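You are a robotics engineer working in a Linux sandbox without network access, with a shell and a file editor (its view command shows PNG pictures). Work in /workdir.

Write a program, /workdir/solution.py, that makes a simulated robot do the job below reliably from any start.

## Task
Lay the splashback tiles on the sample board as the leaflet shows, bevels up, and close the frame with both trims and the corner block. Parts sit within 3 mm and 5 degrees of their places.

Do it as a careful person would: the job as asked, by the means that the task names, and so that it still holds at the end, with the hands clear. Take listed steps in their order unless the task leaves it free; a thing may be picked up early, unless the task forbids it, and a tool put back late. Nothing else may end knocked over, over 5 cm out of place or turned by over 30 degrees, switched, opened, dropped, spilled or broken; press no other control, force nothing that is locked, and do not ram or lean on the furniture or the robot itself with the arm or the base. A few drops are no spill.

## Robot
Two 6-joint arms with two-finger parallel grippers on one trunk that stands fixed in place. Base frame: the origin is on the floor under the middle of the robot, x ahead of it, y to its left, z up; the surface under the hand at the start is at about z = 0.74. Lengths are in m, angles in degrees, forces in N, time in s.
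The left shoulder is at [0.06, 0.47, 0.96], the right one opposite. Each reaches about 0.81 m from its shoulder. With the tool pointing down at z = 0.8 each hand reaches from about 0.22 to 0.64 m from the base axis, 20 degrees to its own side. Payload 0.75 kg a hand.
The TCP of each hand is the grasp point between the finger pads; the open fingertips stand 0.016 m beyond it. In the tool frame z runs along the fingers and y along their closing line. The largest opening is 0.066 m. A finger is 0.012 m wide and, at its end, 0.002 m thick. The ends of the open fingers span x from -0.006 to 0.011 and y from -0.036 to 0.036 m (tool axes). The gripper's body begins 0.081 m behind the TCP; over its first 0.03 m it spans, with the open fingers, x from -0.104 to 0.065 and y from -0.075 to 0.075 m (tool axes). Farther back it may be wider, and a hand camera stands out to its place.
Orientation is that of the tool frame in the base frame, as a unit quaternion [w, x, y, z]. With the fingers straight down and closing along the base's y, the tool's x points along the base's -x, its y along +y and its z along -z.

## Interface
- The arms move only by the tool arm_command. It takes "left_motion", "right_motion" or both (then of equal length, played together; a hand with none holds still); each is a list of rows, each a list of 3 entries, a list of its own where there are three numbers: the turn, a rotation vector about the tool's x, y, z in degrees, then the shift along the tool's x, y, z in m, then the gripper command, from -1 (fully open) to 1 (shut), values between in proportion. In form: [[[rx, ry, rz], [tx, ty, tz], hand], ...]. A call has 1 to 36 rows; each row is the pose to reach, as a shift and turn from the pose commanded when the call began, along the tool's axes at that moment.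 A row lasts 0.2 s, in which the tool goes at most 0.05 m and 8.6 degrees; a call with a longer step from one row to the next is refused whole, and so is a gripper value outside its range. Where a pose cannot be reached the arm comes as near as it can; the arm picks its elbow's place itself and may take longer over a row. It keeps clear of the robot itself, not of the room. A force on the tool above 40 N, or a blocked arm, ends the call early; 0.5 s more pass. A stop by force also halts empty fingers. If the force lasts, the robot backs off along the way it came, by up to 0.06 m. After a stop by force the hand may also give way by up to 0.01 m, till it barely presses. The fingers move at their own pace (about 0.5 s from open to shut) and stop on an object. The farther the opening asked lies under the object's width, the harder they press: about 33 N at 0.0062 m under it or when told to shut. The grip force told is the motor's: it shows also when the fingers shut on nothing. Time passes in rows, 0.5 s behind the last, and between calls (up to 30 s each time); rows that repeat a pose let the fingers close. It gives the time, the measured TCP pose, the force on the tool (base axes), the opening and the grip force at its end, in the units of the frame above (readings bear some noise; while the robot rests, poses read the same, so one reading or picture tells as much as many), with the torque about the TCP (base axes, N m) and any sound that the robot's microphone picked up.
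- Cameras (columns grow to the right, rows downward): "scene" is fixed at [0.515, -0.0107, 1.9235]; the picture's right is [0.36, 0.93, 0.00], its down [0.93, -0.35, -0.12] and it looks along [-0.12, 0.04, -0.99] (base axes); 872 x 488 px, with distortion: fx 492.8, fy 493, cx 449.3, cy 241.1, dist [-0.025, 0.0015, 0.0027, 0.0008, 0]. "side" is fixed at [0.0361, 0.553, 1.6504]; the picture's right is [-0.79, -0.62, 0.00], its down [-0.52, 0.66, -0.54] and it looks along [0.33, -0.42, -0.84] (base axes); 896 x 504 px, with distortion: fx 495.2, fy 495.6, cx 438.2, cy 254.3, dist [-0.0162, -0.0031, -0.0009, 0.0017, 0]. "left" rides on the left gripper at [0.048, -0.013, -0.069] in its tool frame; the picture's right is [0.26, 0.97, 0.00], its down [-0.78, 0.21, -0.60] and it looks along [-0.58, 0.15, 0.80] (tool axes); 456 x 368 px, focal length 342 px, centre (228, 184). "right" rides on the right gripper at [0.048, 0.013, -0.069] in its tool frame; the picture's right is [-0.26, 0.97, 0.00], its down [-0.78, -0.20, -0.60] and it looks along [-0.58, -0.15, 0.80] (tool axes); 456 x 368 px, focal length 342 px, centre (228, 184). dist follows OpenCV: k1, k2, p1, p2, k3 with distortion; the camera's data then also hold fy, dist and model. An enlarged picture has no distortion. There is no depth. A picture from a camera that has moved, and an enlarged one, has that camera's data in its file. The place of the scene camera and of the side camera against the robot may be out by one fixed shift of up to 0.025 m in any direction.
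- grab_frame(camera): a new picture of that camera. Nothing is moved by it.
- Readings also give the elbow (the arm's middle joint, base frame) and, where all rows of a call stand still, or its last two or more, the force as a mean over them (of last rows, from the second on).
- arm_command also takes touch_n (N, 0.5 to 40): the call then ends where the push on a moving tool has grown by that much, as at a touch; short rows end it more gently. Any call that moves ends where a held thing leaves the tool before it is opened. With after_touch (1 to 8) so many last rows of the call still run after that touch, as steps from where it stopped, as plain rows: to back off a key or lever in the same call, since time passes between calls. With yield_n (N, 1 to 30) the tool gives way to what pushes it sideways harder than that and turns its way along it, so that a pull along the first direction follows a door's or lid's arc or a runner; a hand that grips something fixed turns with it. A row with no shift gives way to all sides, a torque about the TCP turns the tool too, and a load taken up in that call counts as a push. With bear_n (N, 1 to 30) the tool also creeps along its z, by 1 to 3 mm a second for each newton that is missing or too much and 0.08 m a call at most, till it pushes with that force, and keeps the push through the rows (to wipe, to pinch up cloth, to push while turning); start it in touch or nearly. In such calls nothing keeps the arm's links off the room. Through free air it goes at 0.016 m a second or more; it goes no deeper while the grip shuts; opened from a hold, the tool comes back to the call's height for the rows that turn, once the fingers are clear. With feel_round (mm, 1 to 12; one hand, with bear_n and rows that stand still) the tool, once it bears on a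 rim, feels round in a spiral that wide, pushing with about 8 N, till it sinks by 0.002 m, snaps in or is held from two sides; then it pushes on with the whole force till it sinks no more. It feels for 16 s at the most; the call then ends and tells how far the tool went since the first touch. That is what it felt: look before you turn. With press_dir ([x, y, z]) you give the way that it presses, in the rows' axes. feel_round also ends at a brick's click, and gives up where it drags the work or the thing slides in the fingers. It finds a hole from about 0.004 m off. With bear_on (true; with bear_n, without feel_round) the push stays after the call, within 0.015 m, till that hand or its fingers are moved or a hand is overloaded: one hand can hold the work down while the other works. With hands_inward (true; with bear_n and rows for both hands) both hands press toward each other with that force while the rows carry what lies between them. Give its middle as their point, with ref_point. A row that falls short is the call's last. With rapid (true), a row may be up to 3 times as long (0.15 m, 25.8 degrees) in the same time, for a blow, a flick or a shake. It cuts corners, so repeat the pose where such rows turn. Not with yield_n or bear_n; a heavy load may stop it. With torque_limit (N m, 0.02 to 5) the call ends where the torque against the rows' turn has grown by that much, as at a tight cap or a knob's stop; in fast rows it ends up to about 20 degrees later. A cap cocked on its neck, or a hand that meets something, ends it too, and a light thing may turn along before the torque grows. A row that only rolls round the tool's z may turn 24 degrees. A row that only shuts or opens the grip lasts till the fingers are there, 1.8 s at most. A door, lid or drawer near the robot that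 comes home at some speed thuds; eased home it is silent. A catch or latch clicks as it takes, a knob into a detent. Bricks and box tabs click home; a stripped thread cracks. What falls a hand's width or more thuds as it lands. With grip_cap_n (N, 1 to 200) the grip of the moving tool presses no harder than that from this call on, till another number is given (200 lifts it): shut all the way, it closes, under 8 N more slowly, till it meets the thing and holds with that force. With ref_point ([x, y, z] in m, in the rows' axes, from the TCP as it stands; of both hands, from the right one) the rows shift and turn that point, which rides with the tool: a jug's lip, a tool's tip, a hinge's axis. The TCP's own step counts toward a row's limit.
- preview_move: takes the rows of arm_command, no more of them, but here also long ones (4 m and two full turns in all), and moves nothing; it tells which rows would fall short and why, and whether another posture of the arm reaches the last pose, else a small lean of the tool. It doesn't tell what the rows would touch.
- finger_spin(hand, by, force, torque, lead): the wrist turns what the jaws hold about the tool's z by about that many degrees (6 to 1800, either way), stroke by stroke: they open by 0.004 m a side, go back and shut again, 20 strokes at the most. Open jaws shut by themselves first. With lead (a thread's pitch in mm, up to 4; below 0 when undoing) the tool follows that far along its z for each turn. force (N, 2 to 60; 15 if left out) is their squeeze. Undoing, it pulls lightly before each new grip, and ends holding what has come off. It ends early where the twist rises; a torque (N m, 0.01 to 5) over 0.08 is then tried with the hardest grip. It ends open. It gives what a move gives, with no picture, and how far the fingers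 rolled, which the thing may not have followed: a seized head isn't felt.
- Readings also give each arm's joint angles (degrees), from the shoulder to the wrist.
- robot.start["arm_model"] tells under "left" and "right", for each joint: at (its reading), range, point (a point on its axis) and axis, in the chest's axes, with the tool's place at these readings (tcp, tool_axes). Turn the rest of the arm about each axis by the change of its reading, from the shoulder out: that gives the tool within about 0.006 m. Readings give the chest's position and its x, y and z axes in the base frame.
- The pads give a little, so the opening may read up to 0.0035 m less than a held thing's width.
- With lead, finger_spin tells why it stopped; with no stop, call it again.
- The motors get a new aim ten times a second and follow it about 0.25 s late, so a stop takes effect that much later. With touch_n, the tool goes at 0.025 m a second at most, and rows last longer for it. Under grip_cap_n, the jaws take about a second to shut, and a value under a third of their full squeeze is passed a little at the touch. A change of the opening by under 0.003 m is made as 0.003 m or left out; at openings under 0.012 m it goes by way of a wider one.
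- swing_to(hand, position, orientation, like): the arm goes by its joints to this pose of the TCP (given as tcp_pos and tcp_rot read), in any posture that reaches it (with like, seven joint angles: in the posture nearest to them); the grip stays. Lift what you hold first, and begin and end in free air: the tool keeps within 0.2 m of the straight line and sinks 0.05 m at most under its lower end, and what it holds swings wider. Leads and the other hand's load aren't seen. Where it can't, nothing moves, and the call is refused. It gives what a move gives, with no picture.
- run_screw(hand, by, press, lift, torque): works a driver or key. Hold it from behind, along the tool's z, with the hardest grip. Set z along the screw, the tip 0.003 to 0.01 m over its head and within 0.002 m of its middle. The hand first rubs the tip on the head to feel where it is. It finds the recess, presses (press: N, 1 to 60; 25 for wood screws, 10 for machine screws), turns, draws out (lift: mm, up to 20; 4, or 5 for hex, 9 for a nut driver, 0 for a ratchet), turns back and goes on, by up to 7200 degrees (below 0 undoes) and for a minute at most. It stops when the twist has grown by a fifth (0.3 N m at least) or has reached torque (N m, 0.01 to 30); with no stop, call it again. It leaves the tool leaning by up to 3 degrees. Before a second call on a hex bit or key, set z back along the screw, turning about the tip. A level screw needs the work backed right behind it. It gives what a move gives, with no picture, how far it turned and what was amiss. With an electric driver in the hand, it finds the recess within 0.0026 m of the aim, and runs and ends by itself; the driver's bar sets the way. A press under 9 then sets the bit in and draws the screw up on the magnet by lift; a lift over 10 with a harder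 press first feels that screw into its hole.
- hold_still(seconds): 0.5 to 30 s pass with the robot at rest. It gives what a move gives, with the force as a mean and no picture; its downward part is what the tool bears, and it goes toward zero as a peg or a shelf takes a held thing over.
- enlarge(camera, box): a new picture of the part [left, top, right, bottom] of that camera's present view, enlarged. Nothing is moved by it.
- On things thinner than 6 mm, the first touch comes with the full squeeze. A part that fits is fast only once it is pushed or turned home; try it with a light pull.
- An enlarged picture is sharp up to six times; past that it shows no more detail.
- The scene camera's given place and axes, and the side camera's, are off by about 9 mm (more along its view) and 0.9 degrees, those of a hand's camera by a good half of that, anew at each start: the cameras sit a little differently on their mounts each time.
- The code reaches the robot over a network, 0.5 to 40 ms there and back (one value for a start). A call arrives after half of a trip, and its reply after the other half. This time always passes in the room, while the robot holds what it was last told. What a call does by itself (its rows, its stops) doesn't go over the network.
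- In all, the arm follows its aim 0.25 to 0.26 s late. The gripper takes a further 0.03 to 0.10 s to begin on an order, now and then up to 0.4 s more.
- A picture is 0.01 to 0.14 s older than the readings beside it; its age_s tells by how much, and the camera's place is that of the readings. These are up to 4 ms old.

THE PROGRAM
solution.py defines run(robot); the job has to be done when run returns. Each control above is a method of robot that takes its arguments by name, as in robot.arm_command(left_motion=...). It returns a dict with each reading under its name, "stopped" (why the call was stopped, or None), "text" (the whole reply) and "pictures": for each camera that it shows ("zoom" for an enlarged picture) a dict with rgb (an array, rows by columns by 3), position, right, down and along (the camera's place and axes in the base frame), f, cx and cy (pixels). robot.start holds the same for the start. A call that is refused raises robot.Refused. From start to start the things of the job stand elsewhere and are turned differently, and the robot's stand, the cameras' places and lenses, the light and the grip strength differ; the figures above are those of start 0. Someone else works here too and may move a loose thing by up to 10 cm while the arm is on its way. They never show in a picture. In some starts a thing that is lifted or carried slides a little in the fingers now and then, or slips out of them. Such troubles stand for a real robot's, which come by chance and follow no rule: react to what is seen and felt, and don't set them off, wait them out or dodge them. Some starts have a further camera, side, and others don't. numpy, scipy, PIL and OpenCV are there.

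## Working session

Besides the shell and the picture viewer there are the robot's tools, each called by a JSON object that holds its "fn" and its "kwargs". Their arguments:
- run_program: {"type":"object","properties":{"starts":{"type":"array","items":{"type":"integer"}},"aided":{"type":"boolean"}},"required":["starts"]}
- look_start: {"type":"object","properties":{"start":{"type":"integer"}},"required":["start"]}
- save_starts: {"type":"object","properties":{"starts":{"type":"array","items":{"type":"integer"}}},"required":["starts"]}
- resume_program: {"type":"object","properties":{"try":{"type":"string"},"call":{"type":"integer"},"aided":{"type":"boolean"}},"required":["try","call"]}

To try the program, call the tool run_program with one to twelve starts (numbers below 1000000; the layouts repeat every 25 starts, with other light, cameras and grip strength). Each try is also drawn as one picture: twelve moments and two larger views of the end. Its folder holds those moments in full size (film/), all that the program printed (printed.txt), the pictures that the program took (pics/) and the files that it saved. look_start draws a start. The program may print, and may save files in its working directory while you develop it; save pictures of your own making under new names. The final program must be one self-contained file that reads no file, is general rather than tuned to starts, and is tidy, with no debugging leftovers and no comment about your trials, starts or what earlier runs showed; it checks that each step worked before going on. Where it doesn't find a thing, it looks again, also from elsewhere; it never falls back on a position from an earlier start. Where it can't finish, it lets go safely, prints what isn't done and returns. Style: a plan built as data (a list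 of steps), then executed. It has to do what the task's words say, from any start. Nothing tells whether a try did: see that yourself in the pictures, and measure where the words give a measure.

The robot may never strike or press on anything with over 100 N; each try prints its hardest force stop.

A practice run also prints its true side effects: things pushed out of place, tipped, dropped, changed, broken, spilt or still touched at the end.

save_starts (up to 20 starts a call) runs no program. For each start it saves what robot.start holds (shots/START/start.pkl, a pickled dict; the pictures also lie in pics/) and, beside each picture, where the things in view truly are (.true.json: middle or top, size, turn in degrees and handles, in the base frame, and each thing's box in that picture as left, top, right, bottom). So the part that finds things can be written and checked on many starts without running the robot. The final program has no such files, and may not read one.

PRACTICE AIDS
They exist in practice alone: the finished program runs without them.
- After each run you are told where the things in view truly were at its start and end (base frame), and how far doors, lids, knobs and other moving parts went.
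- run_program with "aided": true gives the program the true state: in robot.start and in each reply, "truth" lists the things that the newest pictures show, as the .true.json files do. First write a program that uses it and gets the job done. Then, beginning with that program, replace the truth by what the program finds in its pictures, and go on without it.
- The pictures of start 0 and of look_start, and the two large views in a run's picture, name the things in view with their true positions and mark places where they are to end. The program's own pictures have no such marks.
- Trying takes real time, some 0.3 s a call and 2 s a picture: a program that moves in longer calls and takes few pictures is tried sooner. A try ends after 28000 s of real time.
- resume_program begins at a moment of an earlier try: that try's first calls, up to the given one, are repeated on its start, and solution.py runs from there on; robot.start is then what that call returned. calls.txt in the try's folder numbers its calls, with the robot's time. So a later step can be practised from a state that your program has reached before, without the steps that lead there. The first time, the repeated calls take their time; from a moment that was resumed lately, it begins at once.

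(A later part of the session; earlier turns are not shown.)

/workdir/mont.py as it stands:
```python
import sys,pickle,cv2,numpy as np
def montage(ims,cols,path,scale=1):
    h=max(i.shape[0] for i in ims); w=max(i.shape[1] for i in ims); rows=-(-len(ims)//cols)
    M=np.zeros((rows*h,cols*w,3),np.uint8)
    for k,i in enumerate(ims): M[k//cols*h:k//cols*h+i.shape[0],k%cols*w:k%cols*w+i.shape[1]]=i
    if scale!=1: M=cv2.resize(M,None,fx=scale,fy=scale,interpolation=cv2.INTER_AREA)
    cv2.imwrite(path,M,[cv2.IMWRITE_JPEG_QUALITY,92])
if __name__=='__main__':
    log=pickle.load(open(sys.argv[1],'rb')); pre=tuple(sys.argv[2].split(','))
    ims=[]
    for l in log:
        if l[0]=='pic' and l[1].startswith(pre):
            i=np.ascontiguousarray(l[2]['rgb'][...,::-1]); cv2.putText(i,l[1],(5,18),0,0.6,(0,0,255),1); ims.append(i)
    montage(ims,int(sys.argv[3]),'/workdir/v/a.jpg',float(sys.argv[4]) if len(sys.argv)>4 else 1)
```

```bash
cd /workdir && cat src/h_plan.py; cat x_dev.py sm.py tr.sh; ls runs | tail -12
```

```text
# ---------------------------------------------------------------- the hand's shape and reach

DOWN = np.diag([-1.0, 1.0, -1.0])
FINGER_SHELL = np.array([(x, y, 15.7 - back) for back in (0, 2.5, 5, 8, 12, 17, 23, 30, 40)
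                         for x in np.linspace(-2.2 - 0.36 * back, 8.7 + 0.2 * back, 5)
                         for y in (0, 1.9 + 0.44 * back)] + lattice((-32, 32, 4), (0, 26, 2), (-48, -48, 1))) * MM
BODY = [np.array(part) * MM for part in (
    lattice((-32, 32, 3), (-77, 77, 9), (-104, -74, 2)), lattice((33, 69, 4), (-30, 30, 5), (-92, -59, 2)),
    [(x, y, z) for x, z in ((-70, -83), (-106, -83), (-124, -108), (-90, -130), (-30, -100)) for y in (-24, 0, 24)],
    lattice((-45, 45, 3), (-35, 35, 2), (-200, -110, 4)))]
PLATE_FRONT, PLATE_TOP = 0.186, 0.845
JOINT_EASE = np.array([10, 2, 6, 25, 10, 20]) * DEG


def hand_points(width):
    return np.vstack([finger(FINGER_SHELL, -1, width), finger(FINGER_SHELL, 1, width), *BODY])


def crowding(gap):
    """What a narrow gap costs."""
    return (max(3.5 * MM - gap, 0) / (1.5 * MM)) ** 2 if gap > 1.0 * MM else np.inf


def plate_gap(arm, q, points):
    """How far these points of the tool stay from the plate on which the arms stand."""
    points = apply(forward(arm.side, q), points)
    return np.maximum(points[:, 0] - PLATE_FRONT, points[:, 2] - PLATE_TOP).min()


def strain(arm, pose):
    """What a pose costs the arm: more near its limits, and endless beyond them."""
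    q = arm.joints_at(pose)
    room = np.minimum(q - JOINT_LOW, JOINT_HIGH - q)
    if room.min() <= 0:
        return np.inf
    return 0.6 * np.exp(-room / JOINT_EASE).sum() + 0.05 * q[3] ** 2 + 0.02 * q[5] ** 2 \
        + crowding(plate_gap(arm, q, HAND) / 3 + MM)


def grip_styles(shape):
    """(cost, tool pose in the thing's frame) of the ways to take it across its width."""
    length = shape.size[0]
    height = 6.5 * MM if shape.holes else 1.6 * MM
    offsets = (0, -0.15, 0.15, -0.3, 0.3) if shape.size[1] < 0.1 * length else (0, -0.13, 0.13)
    tilts = np.array([0, 12, 22, 30, 37, 43, -12, -22, -30, -35]) * DEG
    rolls = np.array([0, -6, 6] if shape.holes else [0]) * DEG
    styles = []
    for tilt, roll, offset in itertools.product(tilts, rolls, offsets):
        rotation = rot_x(roll) @ rot_y(-tilt) @ DOWN
        tip = np.array([offset * length, 0, height + 5.5 * MM * abs(np.sin(tilt))])
        cost = 1.3 * tilt ** 2 + 0.2 * (tilt < 0) + 25 * abs(roll) + 15 * offset ** 2 + 10 * abs(offset) * length
        styles.append((cost, frame(rotation, tip - rotation @ TIP)))
    return styles


def squared(grip):
    """The grip as the pads make it: the thing midway between them, its width along their closing line."""
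    held = inverse(grip)
    along, across = unit(held[:3, 0] * (1, 0, 1)), np.array([0, np.sign(held[1, 1]), 0])
    return inverse(frame(np.c_[along, across, np.cross(along, across)], held[:3, 3] * (1, 0, 1)))


def leanings():
    """Tool orientations, leaning to all sides and spun all round."""
    leans = [np.eye(3)] + [turn(heading(side * DEG) * tilt * DEG)
                           for tilt in (15, 25, 33, 40, 46) for side in range(0, 360, 15)]
    return np.array([lean @ rot_z(spin * DEG) @ DOWN for lean in leans for spin in range(0, 360, 30)])


LEANINGS = leanings()
HAND = hand_points(OPEN)
SHUT_FINGERS = hand_points(0.0)[:2 * len(FINGER_SHELL)]
GRASP_ROOM, RELEASE_ROOM = 11 * MM, 7 * MM
PUSH_HEIGHT, PUSH_RUN_UP = 2.2 * MM, 4 * MM
DRAG_LENGTH, DRAG_LAG = 75 * MM, 5 * MM
# (cost, spin, lean, distance back, distance inward) of the places to look from, the cheapest first.
LOOKOUTS = sorted((abs(spin) / 20 + abs(lean) / 12 + 20 * back + 10 * abs(pull), spin * DEG, lean * DEG, back, pull)
                  for spin in (0, -25, 25, -50, 50, -90, 90) for lean in (0, 12, -12, 24)
                  for back in (0, 0.025, 0.05, 0.09) for pull in np.arange(-0.06, 0.13, 0.02))
# Pairs of joint steps by which a route may leave its start and come to its goal: raised, or drawn in.
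DETOURS = sorted(itertools.product(np.array([(0, 0, 0, 0, 0, 0), (0, -10, 0, 0, 10, 0), (0, -22, 0, 0, 22, 0),
                                             (0, -12, 18, 0, -4, 0), (0, -25, 37, 0, -8, 0),
                                             (0, -40, 60, 0, -12, 0)]) * DEG, repeat=2),
                 key=lambda pair: np.abs(pair).sum())


def fingertip(rotation, direction):
    """From the TCP to where the shut fingers first meet a tile's side, at the height of their lowest corner."""
    points = SHUT_FINGERS @ rotation.T
    lowest = points[:, 2].min()
    points = points[points[:, 2] < lowest + TILE_HEIGHT - BEVEL[1] - PUSH_HEIGHT + 0.5 * MM]
    lead = points @ direction
    point = points[lead > lead.max() - 0.6 * MM].mean(0)
    return np.r_[(point + direction * (lead.max() - point @ direction))[:2], lowest]


# ---------------------------------------------------------------- planning

@dataclass
class Carry:
    """The pose is the part's present one, turned within its symmetry so that the grip fits it."""
    cost: float
    arm: Arm
    part: Thing
    pose: np.ndarray
    grip: np.ndarray
    spots: list


@dataclass
class Stroke:
    """A move of the shut fingertips, from the tool pose start by shift."""
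    cost: float
    arm: Arm
    start: np.ndarray
    shift: np.ndarray


@dataclass
class Spot:
    """A pose in which a part may be left; one that goes on pins is let go above it, and drops."""
    cost: float
    pose: np.ndarray
    drop: float = 0.0


def cheapest(options):
    best = min(options, key=lambda option: option.cost, default=None)
    return best if best and best.cost < np.inf else None


class Planner:
    """Chooses grips, spots and strokes that the arms can reach and that touch nothing else."""

    def __init__(self, room, arms):
        self.room, self.arms = room, arms

    def change(self, arm):
        return 0.5 * any(other.busy for other in self.arms if other is not arm)

    def hold(self, arm, part, grip, spots, taking=False):
        """(cost, spot, the part's pose there) of the best spot at which to have the part in this grip."""
        points = hand_points(part.shape.size[1] + (GRASP_ROOM if taking else RELEASE_ROOM))
        best = (np.inf, None, None)
        for spot in spots:
            for turned in part.shape.turns if spot.cost < best[0] else ():
                pose = spot.pose @ turned
                tool = shifted(pose @ grip, UP * spot.drop)
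                cost = spot.cost + strain(arm, tool) + 0.1 * (part is arm.load) * (1 - pose[:3, 0] @ part.pose[:3, 0])
                if cost < best[0]:
                    cost += crowding(self.room.clearance(apply(tool, points), self.room.support(pose[:3, 3]), part))
                if cost < best[0]:
                    best = (cost, spot, pose)
        return best

    def holds(self, part, spots, taking=False):
        """The same for each arm and style of grip that is possible at all."""
        found = {(arm, k): self.hold(arm, part, grip if taking else squared(grip), spots, taking)
                 for arm in self.arms for k, (_, grip) in enumerate(grip_styles(part.shape))}
        return {key: hold for key, hold in found.items() if hold[0] < np.inf}

    def join(self, part, takes, puts, spots):
        styles = grip_styles(part.shape)
        return cheapest(Carry(takes[arm, k][0] + puts[arm, k][0] + styles[k][0] + self.change(arm), arm, part,
                              takes[arm, k][2], styles[k][1], spots)
                        for arm, k in takes if (arm, k) in puts)

    def carry(self, parts, spots):
        """The best way to bring one of the parts to one of the spots, if need be by way of a free place."""
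        puts = self.holds(parts[0], spots)
        takes = {part: self.holds(part, [Spot(0, part.pose)], True) for part in parts}
        direct = cheapest(filter(None, (self.join(part, takes[part], puts, spots) for part in parts)))
        if direct or not puts or not any(takes.values()):
            return direct
        relays = []
        for spot in self.free_spots(parts[0]):
            midway = self.holds(parts[0], [spot], True)
            onward = self.join(parts[0], midway, puts, spots)
            for part in parts if onward else ():
                relay = self.join(part, takes[part], midway, [spot])
                if relay:
                    relay.cost += onward.cost
                    relays.append(relay)
            if len(relays) >= 12 * len(parts):
                break
        return cheapest(relays)

    def gap(self, part, pose):
        return self.room.clearance(apply(pose, part.shape.sole), self.room.support(pose[:3, 3]), part)

    def free_spots(self, part):
        """Free places on the table or the slab, those between the arms first."""
        places = itertools.product(np.arange(0.25, 0.6, 0.025), np.arange(-0.3, 0.31, 0.03))
        for x, y in sorted(places, key=lambda place: np.hypot(place[0] - 0.3, 1.5 * place[1])):
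            level = self.room.support(np.array([x, y, 0]))
            for yaw in np.arange(0, part.shape.period, 30 * DEG):
                pose = flat(x, y, level, yaw)
                corners = apply(pose, part.shape.corners)
                if corners[:, 0].min() > self.room.front and all(self.room.support(c) == level for c in corners) \
                        and self.gap(part, pose) > 8 * MM:
                    yield Spot(0, pose)

    def sweep(self, part, start, end):
        """The least gap beside a part that slides from start to end."""
        count = int(np.linalg.norm(end[:3, 3] - start[:3, 3]) / (8 * MM)) + 3
        return min(self.gap(part, between(start, end, share)) for share in np.linspace(0, 1, count)[1:])

    def staging(self, part, goal):
        """Spots short of a tile's goal, where the fingers may find room and from which it can be pushed home."""
        offsets = [(-back, side) for back in (8, 10, 12, 14, 17, 21, 27, 35, 45, 60, 75, 90, 105)
                   for side in (0, -2, -3.5, 2)]
        offsets += [(-back, way * side) for side in (8, 10, 12, 14, 17, 21) for way in (-1, 1) for back in (2, 3)]
        spots = []
        for offset in np.array(offsets) * MM:
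            pose, lane = (shifted(goal, self.room.board.pose[:3, :2] @ shift)
                          for shift in (offset, np.where(np.abs(offset) < 5 * MM, offset, np.sign(offset) * 5 * MM)))
            cost = np.abs(offset).max() / 0.03 + np.abs(offset).min() / 0.02 + crowding(self.gap(part, pose))
            if cost < np.inf and self.room.support(pose[:3, 3]) > TABLE_Z:
                cost += max(1 - self.sweep(part, pose, lane) / (2 * MM), 0) ** 2
            if cost < 8 and self.room.support(pose[:3, 3]) > TABLE_Z:
                spots.append(Spot(cost, pose))
        return sorted(spots, key=lambda spot: spot.cost)

    def stroke(self, part, costs, contacts, offset, shift):
        """The best stroke from one of the (cost, point) contacts; costs rate LEANINGS, offset places the TCP."""
        level, points, options = self.room.support(part.place), hand_points(0.0), []
        for arm, (extra, point) in itertools.product(self.arms, contacts):
            wrists = [p - LEANINGS @ (TIP + UP * WRIST_TO_TCP) - SHOULDERS[arm.side] for p in (point, point + shift)]
            for k in np.flatnonzero(np.linalg.norm(wrists, axis=2).max(0) < UPPER_ARM + FOREARM + 0.02):
                options.append((costs[k] + extra + self.change(arm), k, arm, point))
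        best = Stroke(np.inf, None, None, None)
        for cost, k, arm, point in sorted(options, key=lambda option: option[0]):
            if cost >= best.cost:
                break
            start = frame(LEANINGS[k], point - offset(LEANINGS[k]))
            end = shifted(start, shift)
            cost += max(strain(arm, pose) for pose in (start, end))
            if cost < best.cost:
                cost += crowding(min(self.room.clearance(apply(pose, points), level, part) for pose in (start, end)))
            if cost < best.cost:
                best = Stroke(cost, arm, start, shift)
        return cheapest([best])

    def push(self, tile, goal, extra):
        """(stroke, direction, expected pose) of the next push on a tile's side that brings it nearer its goal."""
        error = (goal[:3, 3] - tile.place) * (1, 1, 0)
        twist = wrap(yaw_of(goal) - yaw_of(tile.pose), tile.shape.period)
        if abs(twist) > 20 * DEG or not self.room.rests(tile) or self.room.support(tile.place) == TABLE_Z:
            return None
        half = np.array(tile.shape.size[:2]) / 2
        faces = [(heading(yaw_of(tile.pose) + k * np.pi / 2), *np.roll(half, k)) for k in range(4)]
        for ahead, depth, width in sorted(faces, key=lambda face: -error @ face[0] - abs(twist) * face[2] / 2):
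            aside, left = np.cross(UP, ahead), error @ ahead
            if left + abs(twist) * width < 0.6 * MM or left < -0.5 * MM or left < 0.15 * abs(error @ aside):
                continue
            along = max(left, 0.3 * MM) if left < 25 * MM else min(left - 12 * MM, 35 * MM)
            moves = [np.clip(error @ aside + lane, -0.4 * along, 0.4 * along)
                     for lane in ((0,) if left < 25 * MM else (0, -3 * MM, 3 * MM))]
            ends = [nudged(tile.pose, np.r_[ahead * along + aside * across, 0, 0, twist]) for across in moves]
            gaps = [min(self.sweep(tile, tile.pose, end), 2.5 * MM) for end in ends]
            across, end = moves[np.argmax(gaps)], ends[np.argmax(gaps)]
            if max(gaps) < -3 * MM and along > 6 * MM:
                continue
            gyration = depth ** 2 + width ** 2
            ideal = np.clip(-(gyration * twist + depth * across) / along, 9 * MM - width, width - 9 * MM)
            shift = ahead * (along - ideal * twist + PUSH_RUN_UP + extra) + aside * (across - depth * twist)
            face = tile.place - ahead * (depth + PUSH_RUN_UP) + UP * PUSH_HEIGHT
            contacts = [(abs(slide) * (along / gyration / (2 * DEG) + 20), face + aside * (ideal + slide))
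                        for slide in np.arange(-28, 29, 7) * MM if abs(ideal + slide) < width - 4 * MM]
            costs = 1 - LEANINGS[:, 2, 2] ** 2 + 0.6 * np.abs(LEANINGS[:, :, 0] @ ahead) \
                + 3 * np.maximum(0.35 - LEANINGS[:, :, 2] @ ahead, 0)
            stroke = self.stroke(tile, costs, contacts, lambda rotation: fingertip(rotation, ahead), shift)
            if stroke:
                return stroke, ahead, end
        return None

    def press(self, part, contacts, shift):
        """A stroke that bears on the part's top at one of the (cost, distance along it) contacts.

        It draws the part from a little behind its middle, so that a trim does not roll over.
        """
        def lowest(rotation):
            points = SHUT_FINGERS @ rotation.T
            return points[points[:, 2] < points[:, 2].min() + 0.6 * MM].mean(0)

        costs = 1.5 * (1 - LEANINGS[:, 2, 2] ** 2) + np.abs(LEANINGS[:, 2, 0])
        contacts = [(cost, apply(part.pose, (along, 0, part.shape.size[2])) - unit(shift) * 5 * MM)
                    for cost, along in contacts]
        return self.stroke(part, costs, contacts, lowest, shift)

    def drag(self, part, spots):
        """The next stroke that draws a part which cannot be taken toward a place where it can."""
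        puts, styles = self.holds(part, spots), grip_styles(part.shape)
        if not puts or self.holds(part, [Spot(0, part.pose)], True) and self.room.support(part.place) > TABLE_Z:
            return None
        reach, now = max(part.shape.size[0] / 2 - 10 * MM, 0), self.gap(part, part.pose)
        contacts = [(0.3 * abs(share), share * reach) for share in (0, -0.5, 0.5, -1, 1)]
        front = min(self.room.front, apply(part.pose, part.shape.corners)[:, 0].min())
        best = Stroke(np.inf, None, None, None)
        for length, angle in itertools.product((0.025, 0.05, 0.08, 0.12, 0.17, 0.25), np.arange(0, 360, 30) * DEG):
            end, cost = shifted(part.pose, heading(angle) * length), length / 0.03
            if cost < best.cost and apply(end, part.shape.corners)[:, 0].min() > front:
                cost += 2 * np.exp((min(now, 0) - self.sweep(part, part.pose, end)) / (3 * MM))
                takes = self.holds(part, [Spot(0, end)], True) if cost < min(best.cost, 30) else {}
                cost += min((take[0] + styles[k][0] + min(puts.get((arm, k), [np.inf])[0], 5)
                             for (arm, k), take in takes.items()), default=np.inf)
                stroke = cost < best.cost and self.press(part, contacts, heading(angle) * min(length + DRAG_LAG, DRAG_LENGTH))
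                if stroke and cost + stroke.cost < best.cost:
                    best = Stroke(cost + stroke.cost, stroke.arm, stroke.start, stroke.shift)
        return cheapest([best])

    def lookout(self, arm, rotation, point, distance=0.075):
        """A tool pose, turned about like this, from which the hand's camera shows the point; None if there is none."""
        best = Spot(np.inf, None)
        inward = unit((SHOULDERS[arm.side] - point) * (1, 1, 0))
        for cost, spin, lean, back, pull in LOOKOUTS:
            if cost >= best.cost:
                break
            turned = turn(np.cross(UP, inward) * lean) @ rot_z(spin) @ rotation
            pose = frame(turned, point - turned @ (-0.012 - 0.2 * back, 0, distance + back) + inward * pull)
            pose = shifted(pose, UP * max(self.room.ceiling - apply(pose, HAND)[:, 2].min(), 0))
            x, y, depth = apply(inverse(pose @ arm.mount), point)
            cost += 8 * (max(-y / depth - 0.25, 0) + max(abs(x) / depth - 0.3, 0))
            if cost < best.cost and strain(arm, pose) < 4 and self.room.headroom(apply(pose, HAND)) > 0:
                best = Spot(cost, pose)
        return best.pose

    def route(self, arm, start, goal, points):
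        """Joint angles from start to goal that keep these points of the tool clear of everything."""
        def gap(q):
            return min(self.room.headroom(apply(arm.tool_at(q), points)), plate_gap(arm, q, points))

        wanted, best = min(gap(start), gap(goal), 20 * MM) - 2 * MM, (-np.inf, None)
        for out, back in DETOURS:
            knots = np.array([start, *np.clip([start + out, goal + back], JOINT_LOW, JOINT_HIGH), goal])
            times = np.r_[0, np.cumsum(np.abs(np.diff(knots, axis=0) * (1.6, 1.6, 1.3, 1, 1, 1)).max(1) + 1e-6)]
            shares = np.linspace(0, 1, int(times[-1] / (5.5 * DEG)) + 4)[1:]
            shares = (shares + (1 - np.cos(shares * np.pi)) / 2) / 2
            path = np.array([np.interp(shares * times[-1], times, column) for column in knots.T]).T
            for q in path[:-1]:
                tool = arm.tool_at(q)
                lift = self.room.ceiling - apply(tool, points)[:, 2].min()
                q[1] -= max(lift, 0) / np.linalg.norm((tool[:3, 3] - SHOULDERS[arm.side])[:2])
            best = max(best, (min(map(gap, path)), list(path)), key=lambda pair: pair[0])
            if best[0] >= wanted:
                break
        return best[1]


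# ======== development logging (not part of the final program)
import pickle, time, traceback, builtins
_MAXCALLS, _MAXTROUBLES = 1800, 8
_T = open("trace.txt", "w"); _D = [0]; _PICS = []; _S = {"clock": 0.0, "truth": [], "n": 0}
np.set_printoptions(precision=1, suppress=True, linewidth=200)
def _log(*a):
    _T.write("%6.1f %4d " % (_S["clock"], _S["n"]) + "  " * _D[0] + " ".join(str(x) for x in a) + "\n"); _T.flush()
def print(*a):
    builtins.print("[%.0f s, call %d]" % (_S["clock"], _S["n"]), *a); _log("PRINT", *a); _S["troubles"] = _S.get("troubles", 0) + 1
class _Robot:
    def __init__(s, r): s.r = r; s.start = r.start; s.Refused = r.Refused; _S["truth"] = r.start.get("truth", [])
    def __getattr__(s, name):
        def call(**k):
            _S["n"] += 1
            if _S["n"] > _MAXCALLS or _S.get("troubles", 0) > _MAXTROUBLES: raise KeyError("dev abort")
            r = getattr(s.r, name)(**k)
            _S["clock"] = r.get("clock", _S["clock"])
            if r.get("truth"): _S["truth"] = r["truth"]
            if name in ("arm_command", "swing_to"):
                odd = [l for l in r["text"].split("\n") if ":" not in l[:22] or l.startswith(("sound", "stopped", "note"))]
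                odd = [l for l in odd if l.strip() and not l.startswith(("left_", "right_", "chest", "clock", "left joints allow", "right joints allow"))]
                if odd: _log("TEXT", odd)
            return r
        return call
def _board(pose):
    b = inverse(_J.room.board.pose) @ pose
    return "b(%.1f %.1f %.1f | %.1f %.1f %.1f)" % (*(b[:3, 3] / MM), *(Rotation.from_matrix(b[:3, :3]).as_euler("xyz") / DEG))
def _slotmiss(part):
    best = min(((_J.misfit(part, _J.place(s)), s) for s in SLOTS if s.kind == part.kind), key=lambda p: np.abs(p[0]).max())
    return "slot%s max %.1f" % (best[0].mean(0) / MM, np.abs(best[0]).max() / MM) if np.abs(best[0]).max() < 0.12 else ""
def _wrap(cls, name, before=None, after=None):
    old = getattr(cls, name)
    def new(self, *a, **k):
        if before: _log(name.upper(), before(self, *a, **k))
        _D[0] += 1
        try: r = old(self, *a, **k)
        except Trouble as t:
            _log("!! trouble in", name, t); raise
        finally: _D[0] -= 1
        if after:
            t = after(self, r, *a, **k)
            if not (isinstance(t, str) and t == "-"): _log(name + ":", t)
        return r
    setattr(cls, name, new)
def _tilt(p): return "tilt %.0f" % np.degrees(np.arccos(min(1, -p[2, 2])))
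def _miss(arm, pose): return "miss %s rot %s F %s" % ((apply(arm.tool, TIP) - apply(pose, TIP)) / MM, difference(arm.tool, pose)[3:] / DEG, np.array(arm.reply[arm.side + "_contact_force"]))
def _overlay(view, camera, things):
    im = np.ascontiguousarray(view.rgb[..., ::-1]).astype(np.uint8); raw = cv2.imencode(".jpg", im, [1, 93])[1]
    return raw, view.clear.copy() if view.clear.size < 2e5 else None
_FITS = []
_fit = fit
def fit(views, camera, covariance, things, doubts, *a, **k):
    before = [(t.kind, t.pose.copy()) for t in things]
    f = _fit(views, camera, covariance, things, doubts, *a, **k)
    _FITS.append((views, camera, covariance, before, [(t.kind, t.pose.copy()) for t in things], f, things)); del _FITS[:-12]
    return f
def _keep(tag, entry):
    views, camera, covariance, before, after, f, things = entry
    for v in views[:12]:
        _PICS.append(dict(screens=[(t.kind, t.pose) for t in v.screens], extra=_S.get("extra"), tag=tag, n=_S["n"], jpg=cv2.imencode(".jpg", v.rgb[..., ::-1].astype(np.uint8), [1, 95])[1], clear=cv2.imencode(".png", v.clear)[1], f=v.f, centre=v.centre, given=v.given,
                          camera0=camera, covariance=covariance, camera=f.camera, before=before, after=after))
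_look = Hands.look
def look(self, arm, part=None, guesses=(), rough=False):
    _FITS.clear(); tool = arm.tool; ok = "raised"; _S["extra"] = (arm.mount, arm.width, arm.side)
    try:
        ok = _look(self, arm, part, guesses, rough); return ok
    finally:
        if _FITS:
            e = max(_FITS, key=lambda e: e[5].matched[e[6][-1]].sum()); f, things = e[5], e[6]
            _keep("look %s %s" % (arm.side, ok), e if ok is True else _FITS[0])
            d = difference(arm.tool, tool)
            _log("look#%d" % (len(_PICS) - 1), ok, "fits", len(_FITS), "share %.2f of %d" % (f.share(*things), sum(v.sum() for v in f.stations.values())), "tool moved", (apply(arm.tool, TIP) - apply(tool, TIP)) / MM, d[3:] / DEG,
                 *([part.kind, f.matched[things[-1]], f.stations[things[-1]], "vs guess", difference(part.pose, guesses[0][0]) / np.r_[[MM] * 3, [DEG] * 3], _board(part.pose), _slotmiss(part)] if part else []),
                 "refuted", [t.kind for t in things if f.refutes(t)] or "")
Hands.look = look
_wrap(Job, "do", lambda s, step: (step.action, [str(x) for x in step.slots][:1]))
_wrap(Job, "let_go", lambda s: "")
_wrap(Hands, "carry", lambda s, p: "%s %s %s cost %.1f %s off %.0f spots %d" % (p.arm.side, p.part.kind, p.part.place / MM, p.cost, _tilt(p.grip), apply(p.grip, TIP)[0] / MM, len(p.spots)))
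_wrap(Hands, "take", lambda s, a, p, g: "", lambda s, r, a, p, g: "width %.1f %s" % (a.width / MM, _miss(a, p.pose @ g)))
_wrap(Hands, "put", lambda s, a, sp: "")
_wrap(Hands, "push", lambda s, t, st, ah, ex: "%s %s shift %s %s cost %.1f expect %s" % (st.arm.side, t.kind, st.shift / MM, _tilt(st.start), st.cost, _slotmiss(Thing(t.kind, ex))))
_wrap(Hands, "bear_on", lambda s, st: "%s at %s shift %s %s" % (st.arm.side, st.start[:3, 3] / MM, st.shift / MM, _tilt(st.start)), lambda s, r, st: "height %.1f" % (r / MM))
_wrap(Hands, "calibrate", lambda s, a: a.side, lambda s, r, a: "errors %s %s" % (a.errors[:6] / DEG, a.errors[6:9] / MM))
_wrap(Hands, "park", None)
_wrap(Arm, "glide", None, lambda s, r, pose, *a, **k: _miss(s, pose))
_settle = Arm.settle
def settle(self, miss, tol, tries):
    n = _S["n"]; m = miss(self.tool); _settle(self, miss, tol, tries); _log("settle x%d" % (_S["n"] - n), m[:4] / MM, "->", miss(self.tool)[:4] / MM)
Arm.settle = settle
_wrap(Arm, "descend", None, lambda s, r, pose: _miss(s, pose))
_wrap(Hands, "thread", None, lambda s, r, a, pose, drop: "drop %.1f %s" % (drop / MM, r))
_wrap(Hands, "set_down", None, lambda s, r, a, pose: r)
_wrap(Arm, "set_fingers", None, lambda s, r, o: "asked %.1f width %.1f force %s" % (o / MM, s.width / MM, s.reply[s.side + "_gripper_force"]))
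def _laid(s):
    out = []
    for k, slot in enumerate(SLOTS):
        for p in s.parts:
            m = _J.misfit(p, _J.place(slot)) / MM
            if p.kind == slot.kind and np.abs(m.mean(0)).max() < 20:
                out.append("%d:%.1f,%.1f" % (k, *m.mean(0)[:2]) + ("/%.1f" % (wrap(yaw_of(p.pose) - yaw_of(_J.place(slot)), p.shape.period) / DEG)))
    return " ".join(out)
def _surveyed(s, r, *a):
    _FITS and _PICS.extend(dict(tag="survey", n=_S["n"], jpg=cv2.imencode(".jpg", v.rgb[..., ::-1].astype(np.uint8), [1, 95])[1], clear=cv2.imencode(".png", v.clear)[1], f=v.f, centre=v.centre, given=v.given,
                 camera0=s.camera, camera=s.camera, before=None, after=[(t.kind, t.pose.copy()) for t in s.things]) for v in r)
    pickle.dump((s.camera, s.leaflet, s.front, [(t.kind, t.pose) for t in s.things], [(a.mount, a.errors, a.doubt, a.edges, a.calibrated) for a in _J.hands.arms]), open("state%04d.pkl" % _S["n"], "wb"))
    return "pics to #%d; %d parts, missing %s; laid: %s" % (len(_PICS) - 1, len(s.parts), [k for k in STOCK if s.missing(k)], _laid(s))
_wrap(Room, "survey", None, _surveyed)
_find_hole = find_hole
def find_hole(v, camera, pose):
    r = _find_hole(v, camera, pose)
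    _PICS.append(dict(tag="hole", n=_S["n"], jpg=cv2.imencode(".jpg", v.rgb[..., ::-1].astype(np.uint8), [1, 95])[1], clear=cv2.imencode(".png", v.clear)[1], f=v.f, centre=v.centre, given=v.given,
                 camera0=camera, camera=camera, before=None, after=[(t.kind, t.pose.copy()) for t in _J.room.things]))
    _log("hole#%d" % (len(_PICS) - 1), None if r is None else r / MM); return r
_wrap(Room, "refine", None, lambda s, r, p: _slotmiss(p))
def _held(s): return (_slotmiss(Thing(s.load.kind, s.tool @ inverse(s.grip))) + " " + _board(s.tool @ inverse(s.grip)) + " F %s" % np.array(s.reply[s.side + "_contact_force"])) if s.load else ""
_wrap(Arm, "follow", None, lambda s, r, *a, **k: _held(s) if s.load and len(s.load.shape.holes) else "-")
_wrap(Arm, "rock", lambda s, f, sp: _held(s), lambda s, r, f, sp: _held(s))
_read = Arm.read
def read(self, reply): _read(self, reply); self.reply = reply
Arm.read = read
_wrap(Hands, "scout", lambda s: "", lambda s, r: [k for k in STOCK if s.room.missing(k)])
_Job = Job
def Job(robot):
    global _J
    _J = _Job(robot); return _J
_run = run
def run(robot):
    t0 = time.process_time()
    try: _run(_Robot(robot))
    except Exception:
        builtins.print(traceback.format_exc()[-700:] if 'dev abort' not in traceback.format_exc() else 'dev abort')
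    finally:
        pickle.dump(_PICS, open("pics.pkl", "wb")); builtins.print("cpu %.0f s" % (time.process_time() - t0))
# one line per step: moves and where the newest tile ended
import sys,re,glob
for d in sorted(glob.glob('runs/%s*/trace.txt'%sys.argv[1])):
    print('==',d); line=''; seen={}
    for l in open(d):
        w=l.split()
        if 'DO (' in l:
            if line: print(line)
            line='%4.0f %s:'%(float(w[0]),re.sub(r"the |tile |in |row |place |[\[\]'(),]",'',l[l.index('DO')+3:].strip())[:28])
        elif 'CARRY' in l: line+=' C%s%s'%(w[3][0],re.search(r'tilt (\d+)',l).group(1))
        elif 'PUSH' in l: line+=' P%s'%w[3][0]
        elif 'BEAR_ON' in l: line+=' B%s'%w[3][0]+('' if '[0. 0. 0.]' in l else 'drag')
        elif 'bear_on:' in l: line+='(%s)'%w[-1]
        elif 'thread:' in l or ('set_down:' in l and 'False' in l): line+=' %s%s'%(w[2][0],w[-1][0])
        elif "DROP" in l: line+=" DROP"+l[l.index("b("):l.index("|")].replace("b","")+")"
        elif "SCOUT" in l: line+=" SCOUT"
        elif 'PRINT' in l: line+=' !['+' '.join(w[3:])[:70]+']'
        elif 'survey:' in l:
            now=dict(x.split(':') for x in l[l.index('laid:')+5:].split())
                a=[float(x) for x in re.split('[,/]',v)]
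                if k not in seen or max(abs(p-q) for p,q in zip(a,seen[k]))>0.45: line+=' %s:%.1f,%.1f'%(k,a[0],a[1])+('/%.0f'%a[2] if abs(a[2])>1 else ''); seen[k]=a
            if 'missing []' not in l: line+=' '+re.search(r'missing \[.*?\]',l).group(0)
    print(line)
# tr.sh RUN [pattern] : filtered trace
grep -v "joints allow a turn about the tool's z of: \[[-0-9., ]*\]\"\]$" runs/$1*/trace.txt | grep -E "${2:-.}" | sed -E 's/ +/ /g; s/\[ /[/g; s/refuted $//; s/tool moved/tm/; s/ fits 1//' 
020_start5
021_start12
022_start3
023_start31
023_start37
023_start45
024_start101
024_start102
024_start109
024_start110
024_start116
024_start37
```

```bash
cd /workdir && cat src/e_fingers.py src/f_kin.py; cat devlib.py show.py; python3 sm.py 024_start110
```

```text
# ---------------------------------------------------------------- the fingers in their camera

TIP = np.array([3.3, 0, 15.7]) * MM
# Outline of a finger as its camera sees it, as (x, y beyond its pad, z) in the tool frame.
FINGER_OUTLINE = np.array([(16.3, 19.7, -25), (8.2, 1.7, 15.7), (8.2, 0, 15.7),
                           (-1.7, 0, 15.7), (-16.3, 4.1, -25)]) * MM
FINGER_BLADE = np.vstack([FINGER_OUTLINE, np.array([(15, 3, -25), (-16, 19, -25), (-24, 7, -48), (20, 30, -48)]) * MM])
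FINGER_ROOT = np.array([(14, 1.4, -35), (-10, -2.7, -35), (-24, -2, -40), (14, 20, -35), (-24, 20, -40)]) * MM


def finger(points, sign, width):
    return (points + (0, width / 2, 0)) * (1, sign, 1)


def outline_stations(width):
    """Points along both fingers' outlines, their directions, and the side that faces outward."""
    points, along, signs = [], [], []
    for sign in (-1, 1):
        corners = finger(FINGER_OUTLINE, sign, width)
        for k, count in ((0, 14), (2, 10), (3, 14)):
            shares = np.linspace(0.12, 0.88, count)[:, None]
            points.append(corners[k] + shares * (corners[k + 1] - corners[k]))
            along.append(np.tile(unit(corners[k + 1] - corners[k]), (count, 1)))
            signs.append(np.full(count, sign))
    return np.concatenate(points), np.concatenate(along), np.concatenate(signs)


def outline_profile(view, mount, width, steps):
    """Brightness across the fingers' outlines, from inside to outside."""
    points, along, signs = outline_stations(width)
    pixels = view.project(mount, points)
    tangent = unit(view.project(mount, points + along * MM) - pixels)
    normal = np.c_[-tangent[:, 1], tangent[:, 0]] * signs[:, None]
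    track = pixels[:, None] + normal[:, None] * steps[None, :, None]
    brightness = sum(view.sample(track + t * tangent[:, None]) for t in (-1, 0, 1)).mean(-1) / 3
    return points, pixels, normal, brightness, view.shows(track).all(1)


def fit_mount(shots, nominal):
    """The camera's pose in the tool frame, from (view, opening) pairs, and the share that fits."""
    def contrast(mount):
        profiles = [outline_profile(view, mount, width, np.array([-5.0, 5.0])) for view, width in shots]
        return sum(np.clip(np.log((b[shown, 1] + 10) / (b[shown, 0] + 10)), -1, 1).sum()
                   for _, _, _, b, shown in profiles)

    offsets = itertools.product(np.arange(-12, 13, 2) * MM, np.arange(-12, 13, 2) * MM, (-8 * MM, 0, 8 * MM))
    mount = max((shifted(nominal, nominal[:3, :3] @ offset) for offset in offsets), key=contrast)
    information = np.diag(spread(5, 5, 0.5, 0.5) ** -2.0)
    for reach in (12, 8, 4, 3, 3):
        steps = np.arange(-reach - 1, reach + 1.1, 0.25)
        matrix, pull, fits = information.copy(), -information @ difference(mount, nominal), []
        for view, width in shots:
            points, pixels, normal, brightness, shown = outline_profile(view, mount, width, steps)
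            rise = cv2.GaussianBlur(brightness[:, 8:] - brightness[:, :-8], (7, 1), 1.5)
            dark = brightness[:, :1] + 15
            found = steps[4:-4][np.argmax(rise / (brightness[:, :-8] + 60), 1)]
            clear = shown & (rise.max(1) > 0.4 * dark[:, 0])
            jacobian = np.array([((view.project(nudged(mount, step), points) - pixels) * normal).sum(1) / 1e-5
                                 for step in np.eye(6) * 1e-5]).T
            weight = clear / (1 + (found / (reach / 2)) ** 2) ** 2
            matrix += jacobian.T @ (jacobian * weight[:, None])
            pull += jacobian.T @ (weight * found)
            fits.append(clear & (np.abs(found) < 1.2))
        mount = nudged(mount, np.linalg.solve(matrix, pull))
    return mount, np.mean(fits)


def hide_fingers(view, mount, width):
    margins = np.array(list(itertools.product((-1, 1), repeat=3))) * 0.7 * MM
    for sign, points in itertools.product((-1, 1), (FINGER_BLADE, FINGER_ROOT)):
        view.hide(mount, (finger(points, sign, width)[:, None] + margins).reshape(-1, 3))


# ---------------------------------------------------------------- arm kinematics

UPPER_ARM, FOREARM, WRIST_TO_TCP = 0.30585, 0.3, 0.19973
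TOOL_IN_WRIST = np.array([[0, 0, 1.0], [0, 1, 0], [-1, 0, 0]])
SHOULDERS = {"left": np.array([0.06, 0.47, 0.96]), "right": np.array([0.06, -0.47, 0.96])}


def chain(side, q):
    """Elbow, wrist and tool pose. Joints: azimuth, shoulder, elbow, roll, pitch, roll; zero is straight ahead."""
    rotation = rot_z(q[0]) @ rot_y(q[1])
    elbow = SHOULDERS[side] + rotation[:, 0] * UPPER_ARM
    rotation = rotation @ rot_y(q[2])
    wrist = elbow + rotation[:, 0] * FOREARM
    rotation = rotation @ rot_x(q[3]) @ rot_y(q[4]) @ rot_x(q[5])
    return elbow, wrist, frame(rotation @ TOOL_IN_WRIST, wrist + rotation[:, 0] * WRIST_TO_TCP)


def forward(side, q):
    return chain(side, q)[2]


def joints_for(side, pose):
    """Elbow-up joint angles; beyond reach the elbow comes out as zero."""
    wrist = pose[:3, 3] - WRIST_TO_TCP * pose[:3, 2] - SHOULDERS[side]
    bend = np.arccos(np.clip((wrist @ wrist - UPPER_ARM ** 2 - FOREARM ** 2) / (2 * UPPER_ARM * FOREARM), -1, 1))
    lift = -np.arctan2(wrist[2], np.hypot(*wrist[:2])) \
        - np.arctan2(FOREARM * np.sin(bend), UPPER_ARM + FOREARM * np.cos(bend))
    azimuth = np.arctan2(wrist[1], wrist[0])
    m = (rot_z(azimuth) @ rot_y(lift + bend)).T @ pose[:3, :3] @ TOOL_IN_WRIST.T
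    return np.array([azimuth, lift, bend, np.arctan2(m[1, 0], -m[2, 0]),
                     np.arccos(np.clip(m[0, 0], -1, 1)), np.arctan2(m[0, 1], m[0, 2])])


def camera_mount(side):
    """Where the hand's camera is said to sit in the tool frame."""
    s = 1 if side == "right" else -1
    axes = np.array([(-0.2568 * s, 0.9665, 0), (-0.7751, -0.2061 * s, -0.5973), (-0.5773, -0.1533 * s, 0.802)])
    return frame(Rotation.from_matrix(axes.T).as_matrix(), (47.8 * MM, 12.7 * MM * s, -69.65 * MM))


def friction_band(q):
    """Reading minus command of each joint: the middle of its range of rest, and half its width."""
    upper, fore = np.cos(q[1]), np.cos(q[1] + q[2])
    hand = fore * np.cos(q[4]) - np.sin(q[1] + q[2]) * np.sin(q[4]) * np.cos(q[3])
    elbow = 4.1 * fore + 0.9 * hand
    shoulder = 6.95 * upper + elbow
    return (np.array([0, 0.137 * shoulder, 0.1 * elbow, 0, 0.4 * hand, 0]) * DEG,
            np.array([0.13, 0.1 * shoulder, 0.35, 0.14, 0.25, 0.2]) * DEG)
import glob,pickle,json,os
for _f in sorted(glob.glob('/workdir/src/*.py')): exec(compile(open(_f).read(),_f,'exec'))
np.set_printoptions(precision=2,suppress=True,linewidth=170)
from mont import montage
def overlay(view,camera,things,reach=3,scale=1):
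    im=np.ascontiguousarray(view.rgb[...,::-1]).astype(np.uint8)
    im[view.clear==0]=im[view.clear==0]//2+np.uint8([60,0,60])
    im=cv2.resize(im,None,fx=scale,fy=scale,interpolation=cv2.INTER_CUBIC)
    e=find_edges(view,camera,things,reach)
    if len(e.owner)==0: return im
    poses=np.array([t.pose for t in things]); P=np.einsum('nij,nj->ni',poses[e.owner,:3,:3],e.local)+poses[e.owner,:3,3]
    px=view.project(camera,P); miss=((px-e.pixel)*e.normal).sum(1)
    for p,m,w in zip(px,miss,e.weight):
        c=(0,255,0) if (w>0.15 and abs(m)<1.2) else (0,0,255)
        cv2.circle(im,tuple(np.int32(np.round(((p+0.5)*scale-0.5)*16)).tolist()),14,c,-1,cv2.LINE_AA,4)
    return im
def truth(s):
    th={}
    for f in glob.glob(f'/workdir/shots/{s%25}/pics/*.true.json'):
        for t in json.load(open(f))['things']: th[(t['name'],tuple(t['centre']))]=t
    return list(th.values())
class Fake:
    class Refused(Exception): pass
    def __init__(s,n): s.start=pickle.load(open(f'/workdir/shots/{n%25}/start.pkl','rb'))
def restore(run,n):
    f=glob.glob(f'/workdir/runs/{run}*/state{n:04d}.pkl')[0]; J=Job(Fake(int(f.split('start')[1].split('/')[0])))
    R=J.room; R.camera,R.leaflet,R.front,th,arms=pickle.load(open(f,'rb')); th=[Thing(*t) for t in th]; R.board,R.parts=th[0],th[1:]; R.stale=False
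    for a,s in zip(J.hands.arms,arms): a.mount,a.errors,a.doubt,a.edges,a.calibrated=s; a.busy=False
    return J
# python3 show.py rundir i j k ...  -> v/a.jpg  (overlay of logged looks; suffix b = before fit, r = raw)
from devlib import *
import sys
def load(run): return pickle.load(open(glob.glob(f'/workdir/runs/{run}*/pics.pkl')[0],'rb'))
def view_of(e):
    v=View.__new__(View); v.rgb=cv2.imdecode(e['jpg'],1)[...,::-1].astype(np.float32); v.clear=cv2.imdecode(e['clear'],0); v.f,v.centre,v.given=e['f'],e['centre'],e['given']; v.screens=[Thing(*t) for t in e.get('screens',[])]; return v
def wire(v,camera,things,sc,box):
    x0,y0,x1,y1=box
    im=cv2.resize(np.ascontiguousarray(v.rgb[y0:y1,x0:x1,::-1]).astype(np.uint8),None,fx=sc,fy=sc,interpolation=cv2.INTER_CUBIC)
    for k,t in enumerate(things):
        for s in t.shape.solids:
            for j in (1,2):
                P=s.points[:,j]
                if np.isnan(P).any(): continue
                for p in v.project(camera,apply(t.pose,P)):
                    cv2.circle(im,tuple(np.int32(np.round(((p-(x0,y0)+0.5)*sc-0.5)*16)).tolist()),18,[(0,255,255),(0,255,0),(0,0,255),(255,255,0),(255,0,255)][k%5],-1,cv2.LINE_AA,4)
    return im
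if __name__=='__main__':
    L=load(sys.argv[1]); ims=[]
    for a in sys.argv[2:]:
        e=L[int(a.rstrip('br'))]; v=view_of(e); b=a.endswith('b')
        sc=(1.5 if len(sys.argv)<7 else 1) if v.rgb.shape[1]<500 else 0.8
        if a.endswith('r'): im=cv2.resize(v.rgb[...,::-1].astype(np.uint8),None,fx=sc,fy=sc,interpolation=cv2.INTER_CUBIC)
        else: im=overlay(v,e['camera0' if b else 'camera'],[Thing(*t) for t in e['before' if b else 'after']],2,sc)
        cv2.putText(im,a+' '+e['tag'],(4,16),0,0.55,(0,255,255),1); ims.append(im)
    h=max(i.shape[0] for i in ims); w=max(i.shape[1] for i in ims); c=min(len(ims),max(1,1400//w))
    ims=[np.pad(i,((0,h-i.shape[0]),(0,w-i.shape[1]),(0,0))) for i in ims]; ims+=[ims[0]*0]*(-len(ims)%c)
    cv2.imwrite('v/a.jpg',np.vstack([np.hstack(ims[k:k+c]) for k in range(0,len(ims),c)]),[1,88])
== runs/024_start110/trace.txt
   0 prepare :
  75 lay black 1 1: Cl35 Pl 0:-9.5,-3.3/-2 Pl 0:1.1,-1.5 Pl Pl 0:0.8,0.9
 185 lay black 1 2: Cl37 Pr Pr Pr 1:-9.5,-3.8 Pr 1:1.1,-2.8 Pr 1:1.1,1.2
 312 lay black 1 3: Cr30 Pr Pr 2:1.1,-0.3
 380 check black 1 1:
 380 lay half 2 1: Cr0 Cl30 3:-8.7,-3.6 Pl 0:0.8,0.8 3:0.6,-1.5/1 Pl 3:0.6,-0.9 Pl 3:0.7,0.5
 488 lay grey 2 2: Cl37 3:0.7,0.5/-2 4:-19.2,-2.5 Pl 3:0.7,0.3 4:1.5,-1.4 Pr 3:0.6,0.9 4:1.4,1.4
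 557 lay grey 2 3: Cl43 Pr Pr 5:-10.8,-2.6/2 Pr 5:1.5,-1.6 Pr 5:1.4,0.3
 667 lay half 2 4: Cr22 6:-2.4,-13.5 Pr 6:-1.0,0.3/-2 Pr 5:1.4,1.2 6:0.9,0.8
 735 check half 2 1:
 735 lay black 3 1: Cl37 7:-12.6,-3.1 Pl 7:1.2,-1.6 Pr 7:1.3,0.3
 801 lay green 3 2: Brdrag(-0.5) Cr30 7:1.4,1.0 8:-16.1,4.4 Cr37 8:-10.4,-1.6 Pr 7:1.4,-0.2 8:1.7,-0.5 Pr 7:1.4,0.6 8:1.7,0.8
 924 lay black 3 3: Bldrag(-0.3) Bldrag(0.8) Cl37 Cr12 9:-10.6,-4.4 Pr 9:1.5,-4.2 Pr 9:1.3,0.4
1078 check black 3 1:
1078 lay half 4 1: Cr0 Cl30 3:1.4,0.6 10:2.0,-16.6 Pl 10:0.6,0.9
1158 lay half 4 4: Cr0 13:-1.6,7.4 Pr 13:-0.5,-3.3/2 Pr 13:0.9,-3.2/1
1223 lay grey 4 2: Cl12 7:1.9,0.5 11:-11.7,-0.9 Pl ![Trouble: the left arm was stopped: stopped in row 1 (left hand): the f] Pl 11:1.4,-0.4 Pr 11:1.3,0.5
1310 lay grey 4 3: Cl30 12:-19.3,-2.1 Pr 12:1.7,-1.9
1360 check black 1 1: Pr 12:1.6,1.0 13:0.8,1.4
1401 pin corner block on corner p: Cr37 tT 14:-0.2,0.1 Br(0.0)
1454 pin long trim on near pins: Cr22 tT 11:1.4,1.0 15:0.1,-0.6 Br(-0.0) Bl(0.0)
1508 pin short trim on right pins: Cr37 tT 5:1.5,1.7 6:1.0,-0.6 16:-0.2,0.3 Br(-0.0) Br(-1.1)
1569 check black 1 1: 6:-0.3,0.5/2 9:1.2,-0.2 11:1.5,0.5 ![Trouble: no half tile can be reached.] 6:-0.2,0.0 ![Trouble: no half tile can be reached.] ![Trouble: no half tile can be reached.] ![Trouble: no half tile can be reached.] ![Trouble: no half tile can be reached.] ![Trouble: no half tile can be reached.] ![Trouble: no half tile can be reached.] ![Trouble: no half tile can be reached.]
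```

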